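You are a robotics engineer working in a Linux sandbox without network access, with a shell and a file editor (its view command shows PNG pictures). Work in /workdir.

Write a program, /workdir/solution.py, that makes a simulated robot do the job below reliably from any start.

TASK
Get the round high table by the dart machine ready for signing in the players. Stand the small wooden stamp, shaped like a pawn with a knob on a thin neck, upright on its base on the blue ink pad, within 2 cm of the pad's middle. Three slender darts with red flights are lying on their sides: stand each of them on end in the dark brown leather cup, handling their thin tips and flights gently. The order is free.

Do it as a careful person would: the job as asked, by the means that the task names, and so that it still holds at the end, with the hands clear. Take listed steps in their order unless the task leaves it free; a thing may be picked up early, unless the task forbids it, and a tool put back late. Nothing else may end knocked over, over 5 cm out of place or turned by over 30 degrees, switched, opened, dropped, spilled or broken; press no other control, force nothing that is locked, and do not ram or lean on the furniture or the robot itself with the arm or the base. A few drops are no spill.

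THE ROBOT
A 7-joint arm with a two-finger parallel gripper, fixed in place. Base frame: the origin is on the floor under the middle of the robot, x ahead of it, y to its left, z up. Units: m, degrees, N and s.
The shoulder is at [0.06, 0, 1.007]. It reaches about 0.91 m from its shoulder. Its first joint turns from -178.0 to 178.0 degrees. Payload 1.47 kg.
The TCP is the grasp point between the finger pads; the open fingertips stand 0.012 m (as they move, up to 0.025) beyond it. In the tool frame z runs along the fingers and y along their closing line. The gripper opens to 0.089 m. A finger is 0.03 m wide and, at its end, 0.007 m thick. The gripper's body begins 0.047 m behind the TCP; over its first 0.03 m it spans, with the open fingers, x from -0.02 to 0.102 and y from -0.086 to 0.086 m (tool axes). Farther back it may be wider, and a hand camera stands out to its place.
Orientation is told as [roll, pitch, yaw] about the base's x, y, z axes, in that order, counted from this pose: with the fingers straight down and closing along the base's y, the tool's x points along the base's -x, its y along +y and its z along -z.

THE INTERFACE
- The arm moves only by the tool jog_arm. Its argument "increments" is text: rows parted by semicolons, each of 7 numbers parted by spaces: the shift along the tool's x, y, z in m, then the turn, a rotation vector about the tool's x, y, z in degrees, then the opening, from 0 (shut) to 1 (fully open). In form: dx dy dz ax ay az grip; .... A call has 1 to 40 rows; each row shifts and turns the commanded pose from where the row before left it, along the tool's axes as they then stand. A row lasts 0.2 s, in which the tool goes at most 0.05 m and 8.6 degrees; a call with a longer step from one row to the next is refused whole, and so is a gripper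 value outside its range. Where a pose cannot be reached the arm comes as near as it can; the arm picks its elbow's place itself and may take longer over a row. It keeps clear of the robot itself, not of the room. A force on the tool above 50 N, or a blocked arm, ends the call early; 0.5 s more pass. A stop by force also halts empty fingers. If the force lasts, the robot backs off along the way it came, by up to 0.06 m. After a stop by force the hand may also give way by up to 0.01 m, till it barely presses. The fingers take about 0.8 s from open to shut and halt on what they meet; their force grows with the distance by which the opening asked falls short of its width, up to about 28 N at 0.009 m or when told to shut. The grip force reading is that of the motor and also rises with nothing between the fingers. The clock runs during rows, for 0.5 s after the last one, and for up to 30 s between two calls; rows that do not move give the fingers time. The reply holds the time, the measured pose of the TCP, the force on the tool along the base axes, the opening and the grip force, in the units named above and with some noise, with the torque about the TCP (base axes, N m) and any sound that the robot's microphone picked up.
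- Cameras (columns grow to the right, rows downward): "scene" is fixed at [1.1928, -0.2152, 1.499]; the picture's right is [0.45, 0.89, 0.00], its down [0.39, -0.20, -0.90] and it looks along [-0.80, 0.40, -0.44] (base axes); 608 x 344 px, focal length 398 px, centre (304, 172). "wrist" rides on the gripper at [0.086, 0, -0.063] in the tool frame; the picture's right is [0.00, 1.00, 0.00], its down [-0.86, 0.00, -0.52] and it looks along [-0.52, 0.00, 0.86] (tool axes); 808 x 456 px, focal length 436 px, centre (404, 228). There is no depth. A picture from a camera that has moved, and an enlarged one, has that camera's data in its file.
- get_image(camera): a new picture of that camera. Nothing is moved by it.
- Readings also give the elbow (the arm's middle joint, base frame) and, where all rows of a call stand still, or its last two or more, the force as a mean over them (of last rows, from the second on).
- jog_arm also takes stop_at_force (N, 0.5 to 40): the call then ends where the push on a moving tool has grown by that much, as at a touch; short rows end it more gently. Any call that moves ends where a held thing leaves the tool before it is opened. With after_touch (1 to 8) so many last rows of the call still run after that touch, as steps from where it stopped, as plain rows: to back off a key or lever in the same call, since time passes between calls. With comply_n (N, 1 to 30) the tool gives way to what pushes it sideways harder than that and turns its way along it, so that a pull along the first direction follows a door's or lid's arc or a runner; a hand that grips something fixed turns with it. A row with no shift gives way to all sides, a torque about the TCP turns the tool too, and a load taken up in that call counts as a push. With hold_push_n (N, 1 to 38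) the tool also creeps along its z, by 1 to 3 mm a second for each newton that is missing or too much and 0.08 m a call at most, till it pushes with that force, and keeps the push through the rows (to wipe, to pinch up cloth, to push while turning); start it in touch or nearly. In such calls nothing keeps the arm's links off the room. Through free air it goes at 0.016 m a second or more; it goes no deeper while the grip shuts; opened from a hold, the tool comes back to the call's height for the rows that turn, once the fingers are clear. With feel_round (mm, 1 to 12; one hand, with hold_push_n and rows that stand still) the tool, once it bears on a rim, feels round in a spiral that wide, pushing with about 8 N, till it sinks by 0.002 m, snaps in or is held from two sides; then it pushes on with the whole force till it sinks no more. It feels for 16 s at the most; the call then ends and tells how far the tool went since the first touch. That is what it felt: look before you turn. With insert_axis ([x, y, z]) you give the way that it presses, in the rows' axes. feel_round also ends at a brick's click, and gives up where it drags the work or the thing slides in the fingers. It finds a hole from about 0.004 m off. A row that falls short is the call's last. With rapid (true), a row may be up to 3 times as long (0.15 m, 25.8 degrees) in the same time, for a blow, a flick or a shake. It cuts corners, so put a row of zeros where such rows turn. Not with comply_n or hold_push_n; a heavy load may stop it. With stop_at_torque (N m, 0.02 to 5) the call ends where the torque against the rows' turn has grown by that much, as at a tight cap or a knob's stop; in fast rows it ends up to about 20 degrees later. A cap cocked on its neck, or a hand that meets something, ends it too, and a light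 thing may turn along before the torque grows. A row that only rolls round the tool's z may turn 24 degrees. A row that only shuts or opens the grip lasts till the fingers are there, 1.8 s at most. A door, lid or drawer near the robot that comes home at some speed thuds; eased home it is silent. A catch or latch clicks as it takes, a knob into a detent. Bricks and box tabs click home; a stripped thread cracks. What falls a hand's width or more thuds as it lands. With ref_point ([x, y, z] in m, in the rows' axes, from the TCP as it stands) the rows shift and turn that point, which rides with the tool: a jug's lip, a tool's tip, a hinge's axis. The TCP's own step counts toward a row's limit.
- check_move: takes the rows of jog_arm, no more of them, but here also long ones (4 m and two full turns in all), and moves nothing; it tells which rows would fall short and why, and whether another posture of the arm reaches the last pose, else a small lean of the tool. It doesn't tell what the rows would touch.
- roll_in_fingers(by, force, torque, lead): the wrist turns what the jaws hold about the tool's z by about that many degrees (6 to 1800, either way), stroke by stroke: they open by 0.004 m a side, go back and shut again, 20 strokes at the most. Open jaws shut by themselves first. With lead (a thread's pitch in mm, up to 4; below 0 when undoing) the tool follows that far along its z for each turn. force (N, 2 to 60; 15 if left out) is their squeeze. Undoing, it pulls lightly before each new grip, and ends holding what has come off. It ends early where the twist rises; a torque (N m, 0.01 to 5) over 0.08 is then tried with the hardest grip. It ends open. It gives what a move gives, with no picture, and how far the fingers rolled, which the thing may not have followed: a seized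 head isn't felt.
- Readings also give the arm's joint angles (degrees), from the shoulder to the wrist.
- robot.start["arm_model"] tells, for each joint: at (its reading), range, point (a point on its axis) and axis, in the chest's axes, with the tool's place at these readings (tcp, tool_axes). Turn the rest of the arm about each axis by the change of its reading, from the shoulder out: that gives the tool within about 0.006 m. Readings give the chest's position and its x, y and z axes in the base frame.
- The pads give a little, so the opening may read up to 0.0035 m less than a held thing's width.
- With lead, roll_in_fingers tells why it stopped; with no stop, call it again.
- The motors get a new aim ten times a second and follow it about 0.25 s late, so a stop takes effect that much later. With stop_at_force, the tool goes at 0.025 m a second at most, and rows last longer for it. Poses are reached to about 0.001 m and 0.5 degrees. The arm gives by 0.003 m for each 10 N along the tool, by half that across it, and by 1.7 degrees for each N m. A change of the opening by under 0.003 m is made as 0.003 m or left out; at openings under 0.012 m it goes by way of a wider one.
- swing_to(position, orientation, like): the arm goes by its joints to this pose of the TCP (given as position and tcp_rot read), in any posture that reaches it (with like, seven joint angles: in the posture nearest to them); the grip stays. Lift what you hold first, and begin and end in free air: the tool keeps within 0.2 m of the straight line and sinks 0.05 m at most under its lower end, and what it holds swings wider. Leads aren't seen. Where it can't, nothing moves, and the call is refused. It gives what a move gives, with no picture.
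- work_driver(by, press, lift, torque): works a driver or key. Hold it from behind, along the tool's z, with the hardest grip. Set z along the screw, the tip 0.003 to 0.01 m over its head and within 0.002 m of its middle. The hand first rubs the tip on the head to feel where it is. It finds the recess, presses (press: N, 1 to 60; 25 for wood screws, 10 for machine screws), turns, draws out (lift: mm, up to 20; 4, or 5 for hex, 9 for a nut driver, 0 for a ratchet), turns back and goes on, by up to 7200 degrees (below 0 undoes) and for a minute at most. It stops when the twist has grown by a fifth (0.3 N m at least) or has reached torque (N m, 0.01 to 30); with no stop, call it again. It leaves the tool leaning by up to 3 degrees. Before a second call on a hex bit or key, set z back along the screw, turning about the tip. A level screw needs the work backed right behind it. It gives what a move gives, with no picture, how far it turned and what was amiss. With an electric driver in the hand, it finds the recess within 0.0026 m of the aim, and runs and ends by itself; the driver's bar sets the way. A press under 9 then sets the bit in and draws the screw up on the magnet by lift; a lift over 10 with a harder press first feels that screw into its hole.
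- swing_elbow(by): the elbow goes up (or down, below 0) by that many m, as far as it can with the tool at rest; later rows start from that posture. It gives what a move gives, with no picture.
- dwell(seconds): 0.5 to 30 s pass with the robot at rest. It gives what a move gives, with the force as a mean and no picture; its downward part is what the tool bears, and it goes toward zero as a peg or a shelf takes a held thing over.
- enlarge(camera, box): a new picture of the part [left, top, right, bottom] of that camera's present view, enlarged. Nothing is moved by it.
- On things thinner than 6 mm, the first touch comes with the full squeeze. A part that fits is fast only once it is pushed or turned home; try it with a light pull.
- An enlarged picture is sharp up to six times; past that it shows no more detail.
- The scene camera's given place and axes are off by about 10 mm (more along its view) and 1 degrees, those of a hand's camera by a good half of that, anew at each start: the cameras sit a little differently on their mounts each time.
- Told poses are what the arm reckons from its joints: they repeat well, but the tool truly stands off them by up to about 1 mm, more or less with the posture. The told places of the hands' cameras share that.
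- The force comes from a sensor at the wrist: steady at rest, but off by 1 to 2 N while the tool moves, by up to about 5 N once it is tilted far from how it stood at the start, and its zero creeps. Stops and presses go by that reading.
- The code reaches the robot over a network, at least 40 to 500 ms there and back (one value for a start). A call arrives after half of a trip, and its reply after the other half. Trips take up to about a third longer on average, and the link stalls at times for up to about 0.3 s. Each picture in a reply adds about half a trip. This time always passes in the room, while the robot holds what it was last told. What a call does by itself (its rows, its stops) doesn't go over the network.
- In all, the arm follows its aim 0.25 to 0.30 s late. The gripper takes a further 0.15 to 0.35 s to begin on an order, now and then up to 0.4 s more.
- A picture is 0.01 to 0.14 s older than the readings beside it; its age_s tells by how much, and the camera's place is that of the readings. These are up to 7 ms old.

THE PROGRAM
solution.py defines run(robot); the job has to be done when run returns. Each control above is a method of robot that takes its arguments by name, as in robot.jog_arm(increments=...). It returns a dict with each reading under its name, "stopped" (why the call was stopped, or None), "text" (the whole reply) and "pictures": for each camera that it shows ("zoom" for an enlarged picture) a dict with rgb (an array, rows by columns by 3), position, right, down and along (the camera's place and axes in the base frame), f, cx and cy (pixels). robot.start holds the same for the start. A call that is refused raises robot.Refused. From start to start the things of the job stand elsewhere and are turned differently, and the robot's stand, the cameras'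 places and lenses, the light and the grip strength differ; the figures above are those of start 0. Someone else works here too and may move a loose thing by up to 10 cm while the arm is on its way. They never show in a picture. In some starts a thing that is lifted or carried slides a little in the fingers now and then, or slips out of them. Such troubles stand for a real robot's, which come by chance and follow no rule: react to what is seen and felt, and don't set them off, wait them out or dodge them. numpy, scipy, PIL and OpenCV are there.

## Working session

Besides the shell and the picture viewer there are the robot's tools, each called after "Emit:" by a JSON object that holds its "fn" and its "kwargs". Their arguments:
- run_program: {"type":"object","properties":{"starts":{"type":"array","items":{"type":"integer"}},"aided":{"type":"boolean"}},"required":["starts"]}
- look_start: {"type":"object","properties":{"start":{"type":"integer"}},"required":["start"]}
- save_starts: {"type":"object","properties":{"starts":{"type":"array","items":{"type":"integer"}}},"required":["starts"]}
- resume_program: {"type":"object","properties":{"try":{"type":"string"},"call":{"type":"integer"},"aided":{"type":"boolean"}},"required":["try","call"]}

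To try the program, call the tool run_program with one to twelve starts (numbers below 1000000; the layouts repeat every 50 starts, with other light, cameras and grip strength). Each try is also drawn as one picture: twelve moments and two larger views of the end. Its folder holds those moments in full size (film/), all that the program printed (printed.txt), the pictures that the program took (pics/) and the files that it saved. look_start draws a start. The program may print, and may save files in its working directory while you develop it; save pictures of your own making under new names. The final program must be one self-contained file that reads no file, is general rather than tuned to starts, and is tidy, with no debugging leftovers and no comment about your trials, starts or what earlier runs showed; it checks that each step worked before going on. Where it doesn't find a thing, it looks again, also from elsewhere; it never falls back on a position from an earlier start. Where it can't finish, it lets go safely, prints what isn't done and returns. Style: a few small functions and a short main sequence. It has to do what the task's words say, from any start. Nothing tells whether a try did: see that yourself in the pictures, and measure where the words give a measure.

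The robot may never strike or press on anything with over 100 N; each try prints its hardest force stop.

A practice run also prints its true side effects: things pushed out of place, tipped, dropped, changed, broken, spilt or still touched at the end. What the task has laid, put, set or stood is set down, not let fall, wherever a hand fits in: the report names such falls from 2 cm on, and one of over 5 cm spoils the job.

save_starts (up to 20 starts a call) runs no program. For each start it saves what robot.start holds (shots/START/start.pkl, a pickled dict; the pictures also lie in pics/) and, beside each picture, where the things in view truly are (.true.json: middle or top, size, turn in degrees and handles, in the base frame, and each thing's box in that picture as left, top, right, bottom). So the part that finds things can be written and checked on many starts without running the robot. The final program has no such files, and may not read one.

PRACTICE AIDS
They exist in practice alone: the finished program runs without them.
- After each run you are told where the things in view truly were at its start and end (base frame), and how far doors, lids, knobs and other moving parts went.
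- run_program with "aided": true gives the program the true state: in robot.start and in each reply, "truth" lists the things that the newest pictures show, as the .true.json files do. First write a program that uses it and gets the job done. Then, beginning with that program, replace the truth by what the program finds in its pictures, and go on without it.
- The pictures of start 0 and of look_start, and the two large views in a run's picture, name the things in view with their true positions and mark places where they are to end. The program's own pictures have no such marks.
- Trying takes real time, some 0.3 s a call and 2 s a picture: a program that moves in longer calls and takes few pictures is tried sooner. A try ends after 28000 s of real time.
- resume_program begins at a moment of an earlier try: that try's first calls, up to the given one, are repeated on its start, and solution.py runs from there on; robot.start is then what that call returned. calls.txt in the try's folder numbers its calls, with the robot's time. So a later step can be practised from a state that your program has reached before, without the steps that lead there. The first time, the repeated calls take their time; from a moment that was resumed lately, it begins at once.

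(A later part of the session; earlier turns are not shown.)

```bash
cd /workdir && ls && ls runs && wc -l dev/*.py && cat dev/p1_arm.py
```

```text
dev
pics
runs
shots
solution.py
start0
tools
view
003_start5
004_start3
005_start4
006_start0
006_start1
   79 dev/aided.py
   29 dev/base0.py
   76 dev/kin0.py
  272 dev/p1_arm.py
   59 dev/p2_see.py
   41 dev/p3_table.py
  272 dev/p5_job.py
  828 total
"""Stands the stamp on the ink pad and the three darts, tips down, in the leather cup."""
from dataclasses import dataclass, field
from itertools import product

import cv2
import numpy as np
from scipy import ndimage
from scipy.optimize import least_squares, minimize
from scipy.spatial.transform import Rotation

UP = np.array([0.0, 0.0, 1.0])
FINGERS_DOWN = np.diag([-1.0, 1.0, -1.0])

# The hand, in the tool frame (m).
FULL_OPENING = 0.089
FINGER_HALF, FINGER_THICK, FINGER_END = 0.016, 0.007, 0.0245
CAMERA_AT = np.array([0.086, 0.0, -0.063])
CAMERA_SLANT = 31.1

# The things (m). Places on a dart are counted from the barrel's front end, where the tip begins.
TABLE_RADIUS = 0.30
TIP, BARREL_END, SHAFT_END, DART_END = -0.022, 0.050, 0.088, 0.123
DART_AXIS, FLIGHT_HALF = 0.005, 0.015
CUP_HEIGHT, CUP_FLOOR, CUP_RADIUS, CUP_INSIDE = 0.090, 0.004, 0.0375, 0.034
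PAD_SIZE, PAD_HEIGHT = (0.100, 0.070), 0.013
STAMP_BASE, STAMP_BASE_HEIGHT, KNOB_HEIGHT, STAMP_HEIGHT = (0.062, 0.032), 0.022, 0.062, 0.078


class Trouble(Exception):
    """A step did not work out."""


# ---------------------------------------------------------------- geometry

def unit(v):
    return v / np.linalg.norm(v, axis=-1, keepdims=True)


def heading(degrees):
    angle = np.radians(degrees)
    return np.stack([np.cos(angle), np.sin(angle), 0 * angle], -1)


def bearing(v):
    return np.degrees(np.arctan2(v[..., 1], v[..., 0]))


def wrapped(degrees, period=360.0):
    return (degrees + period / 2) % period - period / 2


def turn(axis, degrees):
    return Rotation.from_rotvec(np.radians(np.asarray(degrees, float))[..., None] * axis).as_matrix()


def slanted(azimuth, slant):
    """Tool axes with the fingers `slant` degrees off straight down, toward `azimuth`.

    The closing line is level. The camera is above the fingers for a positive slant, under them for a negative one.
    """
    return turn(UP, azimuth) @ turn(np.array([0.0, -1.0, 0.0]), slant) @ np.diag([1.0, -1.0, -1.0])


def level_distance(a, b):
    return np.linalg.norm((np.asarray(a) - b)[..., :2], axis=-1)


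def box_points(low, high, spacing=0.02):
    counts = np.ceil((np.subtract(high, low)) / spacing).astype(int) + 1
    return np.array(list(product(*map(np.linspace, low, high, counts))))


def finger_points(opening):
    inner = opening / 2
    one = np.vstack([box_points((-FINGER_HALF, inner, -0.022), (FINGER_HALF, inner + FINGER_THICK, FINGER_END), 0.008),
                     box_points((-0.008, inner + 0.014, -0.022), (0.008, inner + 0.014, 0.012), 0.008)])
    return np.vstack([one, one * [1, -1, 1]])


def body_points(opening):
    knuckle = opening / 2 + 0.052
    return np.vstack([box_points((-0.008, -knuckle, -0.065), (0.008, knuckle, -0.037)),
                      box_points((-0.026, -0.051, -0.085), (0.026, 0.051, -0.047)),
                      box_points((-0.056, -0.018, -0.125), (-0.056, 0.018, -0.085)),
                      box_points((-0.038, -0.051, -0.175), (0.038, 0.051, -0.100), 0.026),
                      box_points((0.076, -0.014, -0.105), (0.110, 0.014, -0.069))])


def gap_to(posts, points, radii=0.0):
    """Least distance of each set of points (or balls) from upright cylinders, given as rows of x, y, radius, top."""
    least = np.full(points.shape[:-2], np.inf)
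    for x, y, radius, top in posts:
        aside = np.hypot(points[..., 0] - x, points[..., 1] - y) - radius
        above = points[..., 2] - top
        gap = np.hypot(aside.clip(0), above.clip(0)) + np.maximum(aside, above).clip(None, 0)
        least = np.minimum(least, (gap - radii).min(-1))
    return least


# ---------------------------------------------------------------- the arm

class Kinematics:
    """The arm's model. Every method works on many postures (radians) at once."""

    LINK_RADII = np.repeat([0.058, 0.053, 0.050, 0.043], [9, 6, 3, 5])

    def __init__(self, start):
        model, chest = start["arm_model"], np.array(start["chest position"])
        self.rest = np.radians(model["at"])
        self.points, self.axes = np.array(model["point"]) + chest, unit(np.array(model["axis"]))
        self.tcp = np.array(model["tcp"]) + chest
        self.tool = Rotation.from_matrix(np.array(model["tool_axes"]).T).as_matrix()
        self.shoulder = self.points[0]
        self.low, self.high = np.radians(np.array(model["range"]) + [8, -8]).T
        self.low[[3, 5]] = np.radians([33, 12])  # keeps the elbow and the wrist from going straight

    def forward(self, q):
        rot, shift, points, axes = np.tile(np.eye(3), (len(q), 1, 1)), np.zeros((len(q), 3)), [], []
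        for point, axis, angle in zip(self.points, self.axes, (q - self.rest).T):
            points.append(rot @ point + shift)
            axes.append(rot @ axis)
            rot = rot @ Rotation.from_rotvec(np.outer(angle, axis)).as_matrix()
            shift = points[-1] - rot @ point
        return rot @ self.tcp + shift, rot @ self.tool, np.stack(points, 1), np.stack(axes, 1)

    def refine(self, q, position, rot, rounds=25, elbow_up=0.0):
        """Postures near q for these poses, and whether each pose is reached."""
        for left in range(rounds, 0, -1):
            tcp, tool, points, axes = self.forward(q)
            miss = np.hstack([position - tcp, 0.3 * Rotation.from_matrix(rot @ tool.transpose(0, 2, 1)).as_rotvec()])
            effect = np.concatenate([np.cross(axes, tcp[:, None] - points), 0.3 * axes], 2)
            wish = -q * np.eye(7)[2] * elbow_up * (left > 10)
            stiff = effect.transpose(0, 2, 1) @ effect + 3e-4 * np.eye(6)
            step = wish + (effect @ np.linalg.solve(stiff, (miss - (wish[:, None] @ effect)[:, 0])[..., None]))[..., 0]
            q = q + step / np.maximum(1, np.abs(step).max(1, keepdims=True) / 0.4)
            q[:, :6] = q[:, :6].clip(self.low[:6], self.high[:6])
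        return q, np.linalg.norm(miss, axis=1) < 5e-4

    def solve(self, position, rot):
        """Elbow-up postures for these poses, and whether each pose is reached."""
        q = np.tile(np.radians([0.0, 10, 0, 75, 0, 80, 0]), (len(position), 1))
        q[:, 0] = np.radians(bearing(position - self.shoulder))
        camera_side = np.einsum("ni,nij->nj", rot[:, :, 0], self.forward(q)[1])
        q[:, 6] = np.radians(bearing(camera_side))
        q, reached = self.refine(q, position, rot, 45, 0.3)
        q[:, 6] = wrapped(q[:, 6], 2 * np.pi)
        return q, reached

    def links(self, q):
        """Centres of the balls that cover the upper arm, elbow, forearm, wrist and flange."""
        tcp, tool, points, axes = self.forward(q)
        spots = ([points[:, 1] + s * axes[:, 2] for s in (0.10, 0.16, 0.22, 0.27)]
                 + [points[:, 1] + 0.07 * axes[:, 2] + 0.075 * axes[:, 1]]
                 + [points[:, 3] + s * axes[:, 3] for s in (-0.08, -0.03, 0.02)]
                 + [points[:, 4] - 0.26 * axes[:, 4] - 0.075 * axes[:, 3]]
                 + [points[:, 4] - s * axes[:, 4] for s in np.linspace(0.05, 0.30, 6)]
                 + [points[:, 5] + s * axes[:, 5] for s in (-0.05, 0.0, 0.05)]
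                 + [tcp - s * tool[:, :, 2] for s in (0.18, 0.21, 0.24, 0.275)]
                 + [(points[:, 5] + tcp - 0.18 * tool[:, :, 2]) / 2])
        return np.stack(spots, 1)

    def room(self, q, opening, posts, load=None):
        """Spare room of each posture. The first post is the table, which the fingers and a load may touch."""
        tcp, tool = self.forward(q)[:2]
        small = finger_points(opening) if load is None else np.vstack([finger_points(opening), load])
        small, body = (tcp[:, None] + part @ tool.transpose(0, 2, 1) for part in (small, body_points(opening)))
        return np.min([gap_to(posts[1:], small), gap_to(posts, body) - 0.007,
                       gap_to(posts, self.links(q), self.LINK_RADII) - 0.012], axis=0)

    def rate(self, stages, posts, load=None):
        """For many ways through the same stages (positions, axes, opening): the last postures and the spare room."""
        q, spare = None, np.inf
        for position, rot, opening in stages:
            q, reached = self.solve(position, rot) if q is None else self.refine(q, position, rot)
            reached &= (self.low[6] < q[:, 6]) & (q[:, 6] < self.high[6])
            room = np.full(len(q), -np.inf)
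            if reached.any():
                room[reached] = self.room(q[reached], opening, posts, load)
            spare = np.minimum(spare, room)
        return q, spare


class Arm:
    """Moves the robot and keeps its latest readings."""

    def __init__(self, robot):
        self.robot, self.reading = robot, robot.start
        self.model = Kinematics(robot.start)
        self.aim = self.position, self.rot
        self.opening = FULL_OPENING
        self.load = None  # points of the held thing, in the tool frame

    @property
    def position(self):
        return np.array(self.reading["position"], float)

    @property
    def rot(self):
        return Rotation.from_euler("xyz", self.reading["tcp_rot"], degrees=True).as_matrix() @ FINGERS_DOWN

    @property
    def posture(self):
        return np.radians(self.reading["joint angles"])

    def note(self, reading, position, rot):
        """Takes in a move's reply and tells whether the tool got to its aim."""
        self.reading = reading
        arrived = not reading["stopped"] and np.linalg.norm(self.position - position) < 0.004
        self.aim = (position, rot) if arrived else (self.position, self.rot)
        if self.load is not None and reading["opening"] < 0.0015:
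            self.load = None
            raise Trouble("the held thing left the fingers")
        return arrived

    def glide(self, position, rot=None, opening=None, step=0.025, **guard):
        """A straight move; tells whether it got to its end."""
        here, axes = self.aim
        rot = axes if rot is None else rot
        self.opening = self.opening if opening is None else opening
        spin = Rotation.from_matrix(axes.T @ rot).as_rotvec(degrees=True)
        count = int(np.clip(np.ceil(max(np.linalg.norm(position - here) / step, np.linalg.norm(spin) / 5)), 1, 40))
        rows = [[*(position - here) / count @ axes @ turn(spin, k / count), *spin / count, self.opening / FULL_OPENING]
                for k in range(count)]
        text = "; ".join(" ".join(f"{value:.6f}" for value in row) for row in rows)
        return self.note(self.robot.jog_arm(increments=text, **guard), position, rot)

    def move(self, position, rot=None, opening=None, step=0.025):
        if not self.glide(position, rot, opening, step) and np.linalg.norm(self.position - position) > 0.008:
            raise Trouble("a move fell short")

    def feel(self, position, rot=None, force=2.0):
        """A slow move that ends at a touch; tells whether there was one."""
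        self.glide(position, rot, step=0.002, stop_at_force=force)
        return bool(self.reading["stopped"])

    def jaws(self, opening):
        self.glide(*self.aim, opening)
        return self.reading["opening"]

    def let_go(self, opening):
        self.load = None
        self.jaws(opening)

    def route(self, goal, posts):
        """Postures that take the tool to a goal posture along a line, arched as little as clears everything."""
        start = self.posture
        ends = self.model.forward(np.array([start, goal]))[0]
        spare = min(0.015, self.model.room(np.array([start, goal]), self.opening, posts, self.load).min() - 0.003)
        for arch in (0.0, 0.03, 0.06, 0.10, 0.15, 0.22):
            count = max(int(np.abs(goal - start).max() / 0.9) + 1, 3 if arch else 1)
            share = np.linspace(0, 1, count + 1)[:, None]
            way = start + share * (goal - start)
            line = ends[0] + share * (ends[1] - ends[0]) + arch * (share * (1 - share) > 0) * UP
            way = self.model.refine(way, line, self.model.forward(way)[1])[0]
            way[0], way[-1], way[:, 6] = start, goal, way[:, 6].clip(-3.0, 3.0)
            fine = np.vstack([np.linspace(a, b, 12) for a, b in zip(way, way[1:])])
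            lowest = self.model.forward(fine)[0][:, 2].min()
            if self.model.room(fine, self.opening, posts, self.load).min() > spare and lowest > ends[:, 2].min() - 0.015:
                return way[1:]
        raise Trouble("no clear way for the arm")

    def travel(self, goal, posts):
        way = self.route(goal, posts)
        for q, position, rot in zip(way, *self.model.forward(way)[:2]):
            angles = Rotation.from_matrix(rot @ FINGERS_DOWN).as_euler("xyz", degrees=True)
            try:
                reading = self.robot.swing_to(position=position.tolist(), orientation=angles.tolist(),
                                              like=np.degrees(q).tolist())
            except self.robot.Refused as refusal:
                raise Trouble(f"a swing was refused: {refusal}")
            if not self.note(reading, position, rot) and reading["stopped"]:
                raise Trouble(f"a swing was stopped: {reading['stopped']}")
```

```bash
cd /workdir && cat dev/p2_see.py dev/p3_table.py dev/aided.py
```

```text
# ---------------------------------------------------------------- pictures

@dataclass
class View:
    """A picture with its camera: the columns of `axes` are right, down and along. Hidden pixels are nan."""
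    colours: np.ndarray
    position: np.ndarray
    axes: np.ndarray
    focal: float
    middle: np.ndarray

    @classmethod
    def of(cls, picture):
        axes = Rotation.from_matrix(np.column_stack([picture[k] for k in ("right", "down", "along")])).as_matrix()
        return cls(np.array(picture["rgb"], np.float32), np.array(picture["position"], float), axes,
                   picture["f"], np.array([picture["cx"], picture["cy"]]) - 0.5)

    def remounted(self, mount):
        """The view as it truly is, if the camera is shifted by mount[:3] and turned by mount[3:6] on its mount."""
        axes = self.axes @ Rotation.from_rotvec(mount[3:6]).as_matrix()
        return View(self.colours, self.position + self.axes @ mount[:3], axes, self.focal, self.middle)

    def pixels(self, points):
        local = (points - self.position) @ self.axes
        return self.middle + self.focal * local[..., :2] / local[..., 2:].clip(1e-4)

    def on_level(self, pixels, height):
        rays = np.insert((pixels - self.middle) / self.focal, 2, 1, -1) @ self.axes.T
        return self.position + rays * (height - self.position[2]) / rays[..., 2:]

    def sample(self, points):
        """Colours at a two-dimensional array of points."""
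        where = self.pixels(points).clip(-9, 9999).astype(np.float32)
        return cv2.remap(self.colours, where, None, cv2.INTER_LINEAR, borderValue=(np.nan,) * 3)


def level_grid(middle, half, pitch):
    steps = np.arange(-round(half / pitch), round(half / pitch) + 1) * pitch
    return middle + np.stack([*np.meshgrid(steps, steps), np.zeros((len(steps),) * 2)], -1)


def correlate(image, kernel):
    return cv2.filter2D(np.nan_to_num(image).astype(np.float32), -1, kernel.astype(np.float32),
                        borderType=cv2.BORDER_CONSTANT)


def find_table(views, height):
    """Middle of the disc of wood within the arm's reach."""
    grid = level_grid(np.array([0.0, 0.0, height]), 1.2, 0.008)
    radius = np.linalg.norm(level_grid(np.zeros(3), TABLE_RADIUS + 0.06, 0.008), axis=-1)
    disc = (radius < TABLE_RADIUS) - 1.0 * ((radius > TABLE_RADIUS) & (radius < TABLE_RADIUS + 0.06))
    score = 0
    for view in views:
        red, green, blue = np.moveaxis(view.sample(grid) + 6, -1, 0)
        score = score + correlate(np.clip((np.log(red / np.maximum(green, blue)) - 0.15) / 0.12, -1, 1), disc)
    score[level_distance(grid, 0) > 0.95] = 0
    return grid[np.unravel_index(score.argmax(), score.shape)]


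# ---------------------------------------------------------------- what is where

@dataclass(eq=False)
class Thing:
    """`place` is the middle of its foot, or under a lying dart's barrel front; a dart's `yaw` points to its flight."""
    place: np.ndarray
    yaw: float = 0.0

    def at(self, along):
        return self.place + np.multiply.outer(along, heading(self.yaw))


DART_POSTS = [(s, 0.006, 0.010) for s in np.arange(-0.015, 0.09, 0.012)] + [(0.098, 0.018, 0.010), (0.114, 0.018, 0.010)]


@dataclass
class Table:
    middle: np.ndarray
    cup: Thing = None
    pad: Thing = None
    stamp: Thing = None
    token: Thing = None
    darts: list = field(default_factory=list)  # those that lie on the table
    flights: np.ndarray = field(default_factory=lambda: np.zeros((0, 3)))  # seen above the cup, from its middle

    def posts(self, *without):
        """The table and the things on it as upright cylinders: x, y, radius, top."""
        cup = [(0, CUP_RADIUS, CUP_HEIGHT)] + [(0, 0.055, DART_END + 0.006)] * bool(len(self.flights))
        pad = [(s, 0.043, PAD_HEIGHT) for s in (-0.025, 0.025)]
        stamp = [(s, 0.022, STAMP_BASE_HEIGHT) for s in (-0.016, 0.016)] + [(0, 0.016, STAMP_HEIGHT)]
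        shapes = [(self.cup, cup), (self.pad, pad), (self.stamp, stamp), (self.token, [(0, 0.014, 0.003)])]
        posts = [(*self.middle[:2], TABLE_RADIUS + 0.015, self.middle[2])]
        for thing, shape in shapes + [(dart, DART_POSTS) for dart in self.darts]:
            if thing is not None and thing not in without:
                posts += [(*thing.at(s)[:2], radius, thing.place[2] + top) for s, radius, top in shape]
        return posts

    def stamp_stands(self):
        return None not in (self.stamp, self.pad) and level_distance(self.stamp.place, self.pad.place) < 0.013
import pickle, time
class Eye:
    def __init__(s, arm): s.arm=arm; s.log=[]
    def snap(s, tag):
        r=s.arm.robot.get_image(camera='wrist')
        s.log.append(dict(tag=tag,reading={k:v for k,v in r.items() if k not in('pictures','text')},arm={k:v for k,v in s.arm.reading.items() if k not in('pictures','text')},load=s.arm.load))
        pickle.dump(s.log,open('log.pkl','wb'))
        return r
    def look(s, table, tag='look'):
        r=s.snap(tag); s.take(table,r['truth']); return r
    def take(s,table,truth):
        for t in truth:
            c=np.array(t['centre']); c[2]=t['foot_top_z'][0]; n=t['name'].split()[-1]
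            if n=='dart':
                if t['foot_top_z'][1]>1.015: print('   dart in air',t['centre'],t['tilt'],t['foot_top_z']); continue
                d=Thing(c-0.0615*heading(t['yaw']),t['yaw'])
                table.darts=[o for o in table.darts if level_distance(o.at(.06),c)>0.02]+[d]
            elif n!='stamp' or s.arm.load is None or len(s.arm.load)==9: setattr(table,n,Thing(c,t['yaw']))
    def scene(s,table):
        table.darts=[]; s.take(table,s.arm.robot.get_image(camera='scene')['truth'])
    def aim(s,table,target,distance,azimuth,slant,posts=None):
        arm=s.arm; out=bearing(target-arm.model.shoulder)
        rot=turn(heading(out-90),np.arange(0,56,5.))@slanted(out+azimuth,slant)
        along=rot@np.array([-np.sin(np.radians(CAMERA_SLANT)),0,np.cos(np.radians(CAMERA_SLANT))])
        posts=posts or table.posts()
        q,spare=arm.model.rate([(target-distance*along-rot@CAMERA_AT,rot,FULL_OPENING)],posts)
        if spare.max()<0.01: print('no view',azimuth); return False
        arm.travel(q[(spare>0.01).argmax()],posts); return True
    def look_into_cup(s,table):
        rim=table.cup.place+CUP_HEIGHT*UP
        s.aim(table,rim,0.24,0,CAMERA_SLANT); v=View.of(s.look(table,'cup')['pictures']['wrist'])
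        g=level_grid(table.cup.place+(CUP_HEIGHT+0.005)*UP,0.07,0.001); c=v.sample(g)+8
        red=(np.log(c[...,0]/c[...,1])>1.1)&(c[...,0]>50)
        if red.any(): table.flights=(g[red]-table.cup.place)[::3]
        print('   flights',red.sum())
    def survey(s,table):
        posts=table.posts()+[(*table.middle[:2],TABLE_RADIUS,table.middle[2]+0.1)]
        out=-inward(s.arm,table.middle)
        for k in (-0.13,0.13):
            if s.aim(table,table.middle+k*out,0.44,0,CAMERA_SLANT,posts): s.look(table,'survey')
        s.scene(table)
        mid=np.mean([d.at(0.06) for d in table.darts],0)
        for d,az,sl in ((0.27,0,55),(0.30,90,10),(0.30,-90,10),(0.36,-140,5)):
            if s.aim(table,mid,d,az,sl): s.look(table,'calib')
class Spy:
    def __init__(s,r): s._r=r; s.start=r.start; s.Refused=r.Refused
    def __getattr__(s,n):
        def f(**kw):
            l=getattr(s._r,n)(**kw)
            if n in('jog_arm','swing_to'):
                extra=[x[:110] for x in l['text'].split('\n') if x.split(':')[0] not in ('time','position','tcp_rot','force','wrist_torque','opening','grip_force','joint angles','elbow','chest position','chest axes','joints allow a turn about the tool\'s z of','mean force')]
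                s.line=f"{n[:3]} t{l['time']} {l['position']} F{l['force']} o{l['opening']} q{np.round(l['joint angles']).astype(int).tolist()} {extra or ''}"
                if n=='swing_to': s.line+=' dq%d'%np.abs(np.array(kw['like'])-l['joint angles']).max()
            return l
        return f
_note=Arm.note
def note(s,reading,position,rot):
    s.reading=reading
    print('     ',s.robot.line,'err',np.round(1000*(s.position-position),1),'%.1f'%np.degrees(Rotation.from_matrix(rot.T@s.rot).magnitude()))
    return _note(s,reading,position,rot)
Arm.note=note
def run(robot):
    arm=Arm(Spy(robot)); eye=Eye(arm)
    table=Table(find_table([View.of(p) for p in robot.start['pictures'].values()],0.987))
    eye.survey(table)
    for k in range(12):
        try:
            t0=time.process_time()
            if not table.stamp_stands():
                print('STAMP'); set_stamp_on_pad(arm,eye,table,take_stamp(arm,eye,table))
                eye.aim(table,table.pad.place,0.28,0,CAMERA_SLANT); eye.look(table,'pad')
            elif table.darts: print('DART'); do_dart(arm,eye,table)
            else: break
            print('cpu %.1f'%(time.process_time()-t0))
        except Trouble as e:
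            print('TROUBLE',e)
            if arm.load is not None: break
            rise(arm,0.12); eye.scene(table)
    print('END',[(t['centre'],t['tilt']) for t in robot.get_image(camera='scene')['truth'] if 'dart' in t['name']])
```

```bash
cd /workdir && cat dev/p5_job.py; cat tools/montage.py tools/cam.py
```

```text
# ---------------------------------------------------------------- moves that all steps share

LOOKING, NARROW = 0.045, 0.018  # openings
LOW_CORNER = np.array([-FINGER_HALF, 0.0, FINGER_END])  # of a slanted finger
SPARE = 0.004


def inward(arm, position):
    return unit((arm.model.shoulder - position) * [1, 1, 0])


def rise(arm, height, opening=None):
    """Straight up, and in toward the shoulder as far as the arm's reach asks."""
    position, rot = arm.aim
    goals = position + height * UP + np.outer([0, 0.02, 0.04, 0.07, 0.10], inward(arm, position))
    reached = arm.model.refine(np.tile(arm.posture, (len(goals), 1)), goals, rot)[1]
    arm.move(goals[reached.argmax()], opening=opening)


def approach(arm, position, rot, wide, narrow):
    """Stages on the way to a grip: high and near, both with a free view of the thing, just above it, and there."""
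    near = position + 0.04 * UP - 0.08 * rot[:, :, 2] * [1, 1, 0]
    high = near + 0.11 * UP + 0.05 * inward(arm, position)
    return [(high, rot, wide), (near, rot, wide), (position + 0.010 * UP, rot, narrow), (position, rot, narrow)]


def cheapest(cost, spare):
    """Index of the cheapest way that has room, wider room counting for it; None if there is none."""
    cost = np.where(spare > SPARE, cost - 400 * spare.clip(0, 0.02), np.inf)
    return cost.argmin() if np.isfinite(cost.min()) else None


# ---------------------------------------------------------------- the stamp

def stamp_grip(arm, table):
    """Pose in which the fingers take the knob, slanted no more than the reach asks."""
    azimuth, slant = np.array(list(product(np.arange(0.0, 360, 15), (0.0, 15, 30, 42)))).T
    rot, knob = slanted(azimuth, slant), np.tile(table.stamp.place + KNOB_HEIGHT * UP, (len(slant), 1))
    q, spare = arm.model.rate(approach(arm, knob, rot, FULL_OPENING, 0.06), table.posts(table.stamp))
    ends = np.array([0, 180]) + table.pad.yaw - table.stamp.yaw
    aligned = np.max([stamp_ways(arm, table, slanted(azimuth + spin, slant))[1] for spin in ends], axis=0) > SPARE
    best = cheapest(0.3 * np.abs(slant - 15) + 4 * np.abs(q[:, 6]) + 30 * ~aligned, spare)
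    if best is None:
        raise Trouble("the stamp is out of reach")
    return azimuth[best], slant[best]


def stamp_ways(arm, table, rot):
    knob = np.tile(table.pad.place + (PAD_HEIGHT + KNOB_HEIGHT) * UP, (len(rot), 1))
    return arm.model.rate([(knob, rot, 0.06), (knob + 0.025 * UP, rot, 0.06)], table.posts(table.stamp, table.pad))


def close_in(arm, eye, table, find, pose, wide, narrow):
    """Comes down to just above a grip, looking twice on the way; returns the thing as last seen."""
    thing = find()
    for stage in range(3):
        position, rot = pose(thing)
        stages = approach(arm, position[None], rot[None], wide, narrow)
        goal, _, opening = stages[stage]
        if stage == 0:
            arm.jaws(opening)
            arm.travel(arm.model.solve(goal, rot[None])[0][0], table.posts())
        else:
            arm.move(goal[0], rot, opening)
        if stage < 2:
            eye.look(table)
            before, thing = thing, find()
            if thing is None or level_distance(thing.place, before.place) > 0.012:
                raise Trouble("the thing is no longer where it was")
        if arm.model.rate([(*map(np.array, ([p] for p in pose(thing))), narrow)], table.posts(thing))[1][0] < 0:
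            raise Trouble("something is in the hand's way")
    return thing


def take_stamp(arm, eye, table):
    rot = slanted(*stamp_grip(arm, table))
    stamp = close_in(arm, eye, table, lambda: table.stamp, lambda s: (s.place + KNOB_HEIGHT * UP, rot), FULL_OPENING, 0.06)
    arm.move(stamp.place + KNOB_HEIGHT * UP)
    if not 0.02 < arm.jaws(0.0) < 0.034:
        arm.jaws(0.06)
        raise Trouble("the fingers missed the stamp's knob")
    corners = box_points((-0.031, -0.016, 0), (0.031, 0.016, STAMP_BASE_HEIGHT)) @ turn(UP, stamp.yaw).T
    arm.load, table.stamp = (corners - KNOB_HEIGHT * UP) @ rot, None
    rise(arm, 0.03)
    return stamp


def set_stamp_on_pad(arm, eye, table, stamp):
    spin = table.pad.yaw - stamp.yaw + np.arange(0, 360, 15.0)
    rots = turn(UP, spin) @ arm.aim[1]
    for _ in range(4):
        pad = table.pad
        q, spare = stamp_ways(arm, table, rots)
        best = cheapest(np.abs(wrapped(spin + stamp.yaw - pad.yaw, 180)) + 3 * np.abs(q - arm.posture).sum(1), spare)
        if best is None:
            raise Trouble("the pad is out of reach")
        arm.travel(q[best], table.posts())
        eye.look(table)
        if table.pad is not None and level_distance(table.pad.place, pad.place) < 0.008:
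            break
    goal = table.pad.place + (PAD_HEIGHT + KNOB_HEIGHT) * UP
    arm.move(goal + 0.012 * UP)
    if not arm.feel(goal - 0.012 * UP, force=2.5):
        raise Trouble("the stamp met no pad")
    arm.let_go(0.06)
    table.stamp = Thing(table.pad.place + PAD_HEIGHT * UP, stamp.yaw + spin[best])
    rise(arm, 0.10)


# ---------------------------------------------------------------- the darts

ON_SHAFT, ON_BARREL = 0.074, 0.035  # where the fingers' low corner meets a dart
LEAN = 12.0  # of a dart that is let go in the cup, away from the hand


def dart_pose(place, yaw, along, facing, slant, roll):
    """Poses with the fingers on the table, astride a dart. They face its tip (180) or its flight (0)."""
    ahead = heading(yaw + facing)
    rot = turn(ahead, roll) @ slanted(yaw + facing, slant)
    position = place + along * heading(yaw) + DART_AXIS * UP - rot @ LOW_CORNER
    lowest = position[..., 2] + (rot[..., 2, :] @ finger_points(NARROW).T).min(-1)
    across = np.cross(rot[..., 1], ahead)
    return position + across * ((place[..., 2] - lowest) / across[..., 2])[..., None], rot


def choose_dart_grip(arm, table, dart, along, facings, slants, rolls):
    facing, slant, roll = np.array(list(product(facings, slants, rolls)), float).T
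    stages = approach(arm, *dart_pose(dart.place, dart.yaw, along, facing, slant, roll), LOOKING, NARROW)
    q, spare = arm.model.rate(stages, table.posts(dart))
    best = cheapest(2 * np.abs(roll) + 0.2 * np.abs(slant - slants[0]) + np.abs(q[:, 6]), spare)
    return None if best is None else (along, facing[best], slant[best], roll[best])


def cup_grip(arm, table, dart):
    """A grip on the shaft with the fingers slanted toward the tip: only so do they fit into the cup's mouth."""
    return choose_dart_grip(arm, table, dart, ON_SHAFT, [180], [50, 45], [0, -5, 5])


def any_grip(arm, table, dart):
    return choose_dart_grip(arm, table, dart, ON_BARREL, [0, 180], [15, 0, 30, 42, 52], np.arange(-30, 31, 5))


def take_dart(arm, eye, table, dart, grip):
    """Returns the dart as it lay."""
    def find():
        return min(table.darts, key=lambda other: level_distance(other.at(0.06), dart.at(0.06)), default=None)

    dart = close_in(arm, eye, table, find, lambda d: dart_pose(d.place, d.yaw, *grip), LOOKING, NARROW)
    if not arm.feel(arm.aim[0] - 0.018 * UP):
        raise Trouble("the fingers met no table")
    follow = (NARROW - 0.006) / 2 * abs(arm.rot[2, 1])  # the lower finger leaves the table as the jaws shut
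    if follow > 0.001:
        arm.glide(arm.aim[0] - follow * UP)
    if not 0.002 < arm.jaws(0.0) < 0.012:
        arm.jaws(NARROW)
        raise Trouble("the fingers missed the dart")
    table.darts.remove(dart)
    arm.load = (dart.at(np.linspace(0, DART_END, 9)) + DART_AXIS * UP - arm.position) @ arm.rot
    rise(arm, 0.03)
    return dart


def free_spot(arm, table, dart, grip):
    """Where to lay a held dart so that it can be taken for the cup: the posture above that spot, and the dart there."""
    middles = level_grid(table.middle, TABLE_RADIUS, 0.03).reshape(-1, 3)
    middles, yaws = np.repeat(middles, 18, 0), np.tile(np.arange(0, 360, 20.0), len(middles))
    places = middles - 0.05 * heading(yaws)
    outline = places[:, None] + np.linspace(TIP, DART_END, 9)[:, None] * heading(yaws)[:, None]
    posts = table.posts()
    free = (level_distance(outline, table.middle).max(1) < TABLE_RADIUS - 0.05) & (gap_to(posts[1:], outline) > 0.035)
    cost = level_distance(middles, dart.at(0.05)) + 0.0007 * np.abs(wrapped(yaws - dart.yaw))
    order = np.flatnonzero(free)[cost[free].argsort()]
    for some in np.array_split(order, len(order) // 150 + 1):
        nudged = places[some] - 0.015 * inward(arm, places[some])
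        again = approach(arm, *dart_pose(nudged, yaws[some], ON_SHAFT, 180, 50, 0), LOOKING, NARROW)
        position, rot = dart_pose(places[some], yaws[some], *grip)
        q, spare = arm.model.rate([(position, rot, NARROW), (position + 0.03 * UP, rot, NARROW)], posts)
        good = (spare > 0.01) & (arm.model.rate(again, posts)[1] > 0.012)
        if good.any():
            return q[good.argmax()], Thing(places[some][good.argmax()], yaws[some][good.argmax()])
    raise Trouble("there is no free spot to lay the dart on")


def lay_dart_anew(arm, table, dart, grip):
    q, laid = free_spot(arm, table, dart, grip)
    arm.travel(q, table.posts())
    arm.move(arm.aim[0] - 0.018 * UP)
    arm.feel(arm.aim[0] - 0.025 * UP)
    arm.glide(arm.aim[0] + 0.001 * UP)
    arm.let_go(NARROW)
    table.darts.append(laid)
    rise(arm, 0.14)


def cup_stages(table, load, azimuth):
    """Stages that bring a held dart into the cup from each azimuth, how far ahead it ends and how high off the floor."""
    ahead, front, axis = heading(azimuth), load[0], unit(load[-1] - load[0])
    forward, aside = ahead @ table.flights.T, np.abs(heading(azimuth + 90) @ table.flights.T)
    in_lane = (aside < FLIGHT_HALF + 0.003) | (forward < -0.010)
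    reach = np.minimum(0.021, np.where(in_lane, forward, 1).min(1, initial=1) - 0.007)
    foot = reach - (CUP_HEIGHT - CUP_FLOOR) * np.tan(np.radians(LEAN))
    upright = np.degrees(np.arctan2(-axis[0], -axis[2]))

    def pose(along, height, lean):
        rot = slanted(azimuth + 180, lean - upright)
        return table.cup.place + np.multiply(along, ahead.T).T + np.multiply.outer(height, UP) - rot @ front, rot

    position, rot = pose(foot, CUP_FLOOR, LEAN)
    near_rim = table.cup.place + CUP_HEIGHT * UP - (CUP_INSIDE - 0.0025) * ahead
    overlap = FINGER_HALF + 0.002 - np.einsum("ni,ni->n", near_rim - position, rot[:, :, 0])
    gap = np.maximum(0.001, overlap / -rot[:, 2, 0])
    poses = [pose(-0.04, CUP_HEIGHT + 0.055, LEAN), pose(foot - 0.002, CUP_HEIGHT + 0.025, LEAN),
             pose(foot - 0.002, CUP_FLOOR + gap + 0.045, LEAN - 6), pose(foot, CUP_FLOOR + gap, LEAN)]
    return [(*p, NARROW) for p in poses], reach, gap


def choose_cup_side(arm, table):
    """Azimuth for a held dart. The first two lean 84 degrees apart and the last goes between them."""
    azimuth = np.arange(0.0, 360, 6)
    stages, reach, gap = cup_stages(table, arm.load, azimuth)
    q, spare = arm.model.rate(stages, table.posts(table.cup))
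    usable = spare > 2 * SPARE
    cost = 4000 * gap - 2000 * reach + np.abs(q - arm.posture).sum(1)
    if len(table.flights) == 0:
        cost += 30 * ~np.any([np.roll(usable, way * 7) & np.roll(usable, way * 14) for way in (1, -1)], axis=0)
    elif table.darts:
        apart = wrapped(azimuth - bearing(table.flights.mean(0)))
        between = np.round((azimuth - apart / 2) / 6).astype(int) % len(azimuth)
        cost += 0.5 * np.abs(np.abs(apart) - 84) + 15 * ~usable[between]
    best = cheapest(cost, np.where(gap < 0.03, spare, -1))
    if best is None:
        raise Trouble("the hand cannot get a dart into the cup")
    return azimuth[best:best + 1]


def stand_dart_in_cup(arm, eye, table):
    rise(arm, 0.12)
    for _ in range(4):
        cup, azimuth = table.cup, choose_cup_side(arm, table)
        arm.travel(arm.model.solve(*cup_stages(table, arm.load, azimuth)[0][0][:2])[0][0], table.posts())
        eye.look(table)
        if level_distance(table.cup.place, cup.place) < 0.012:
            break
    stages, reach, gap = cup_stages(table, arm.load, azimuth)
    over, midway, end = [(position[0], rot[0]) for position, rot, _ in stages[1][:0] or stages[1:]]
    arm.move(*over)
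    eye.look(table)
    arm.move(*midway, step=0.012)
    touched = arm.feel(*end, force=1.5)
    print("   cup: azimuth", azimuth, "reach", reach, "gap", gap, "touched", touched, arm.position - end[0])
    arm.let_go(0.012)
    position, rot = arm.aim
    arm.move(position - 0.03 * rot[:, 2], step=0.008)
    arm.move(position - 0.05 * rot[:, 2] + 0.005 * UP, opening=0.04, step=0.005)
    arm.move(position - 0.10 * rot[:, 2] + 0.03 * UP, opening=FULL_OPENING)
    table.flights = np.vstack([table.flights, 0.03 * heading(azimuth)])
    eye.look_into_cup(table)


def do_dart(arm, eye, table):
    """Brings one dart into the cup, or else lays one so that it can be taken for the cup."""
    darts = sorted(table.darts, key=lambda dart: level_distance(dart.place, arm.model.shoulder))
    for dart in darts:
        if grip := cup_grip(arm, table, dart):
            take_dart(arm, eye, table, dart, grip)
            return stand_dart_in_cup(arm, eye, table)
    for dart in darts:
        if grip := any_grip(arm, table, dart):
            return lay_dart_anew(arm, table, take_dart(arm, eye, table, dart, grip), grip)
    raise Trouble("no dart can be reached")
import sys, cv2, numpy as np
def montage(paths, out, cols=3, scale=1.0, labels=None):
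    ims=[cv2.imread(p) if isinstance(p,str) else p for p in paths]
    ims=[cv2.resize(i,None,fx=scale,fy=scale,interpolation=cv2.INTER_AREA if scale<1 else cv2.INTER_CUBIC) for i in ims]
    h=max(i.shape[0] for i in ims); w=max(i.shape[1] for i in ims)
    rows=(len(ims)+cols-1)//cols
    M=np.zeros((rows*h,cols*w,3),np.uint8)
    for k,i in enumerate(ims):
        r,c=divmod(k,cols)
        M[r*h:r*h+i.shape[0],c*w:c*w+i.shape[1]]=i
        if labels: cv2.putText(M,str(labels[k]),(c*w+4,r*h+18),0,0.6,(0,255,255),2)
    cv2.imwrite(out,M)
import json, cv2, numpy as np
def load(p):
    d=json.load(open(p+'.json')); d={k:(np.array(v,float) if isinstance(v,list) else v) for k,v in d.items()}
    d['rgb']=cv2.imread(p+'.png')[:,:,::-1].copy(); return d
def hit(c,u,v,z):
    r=c['along']+c['right']*(u-c['cx'])/c['f']+c['down']*(v-c['cy'])/c['f']
    return c['position']+r*(z-c['position'][2])/r[2]
def proj(c,P):
    d=np.asarray(P,float)-c['position']; w=d@c['along']
    return np.stack([c['cx']+c['f']*(d@c['right'])/w,c['cy']+c['f']*(d@c['down'])/w],-1)
```

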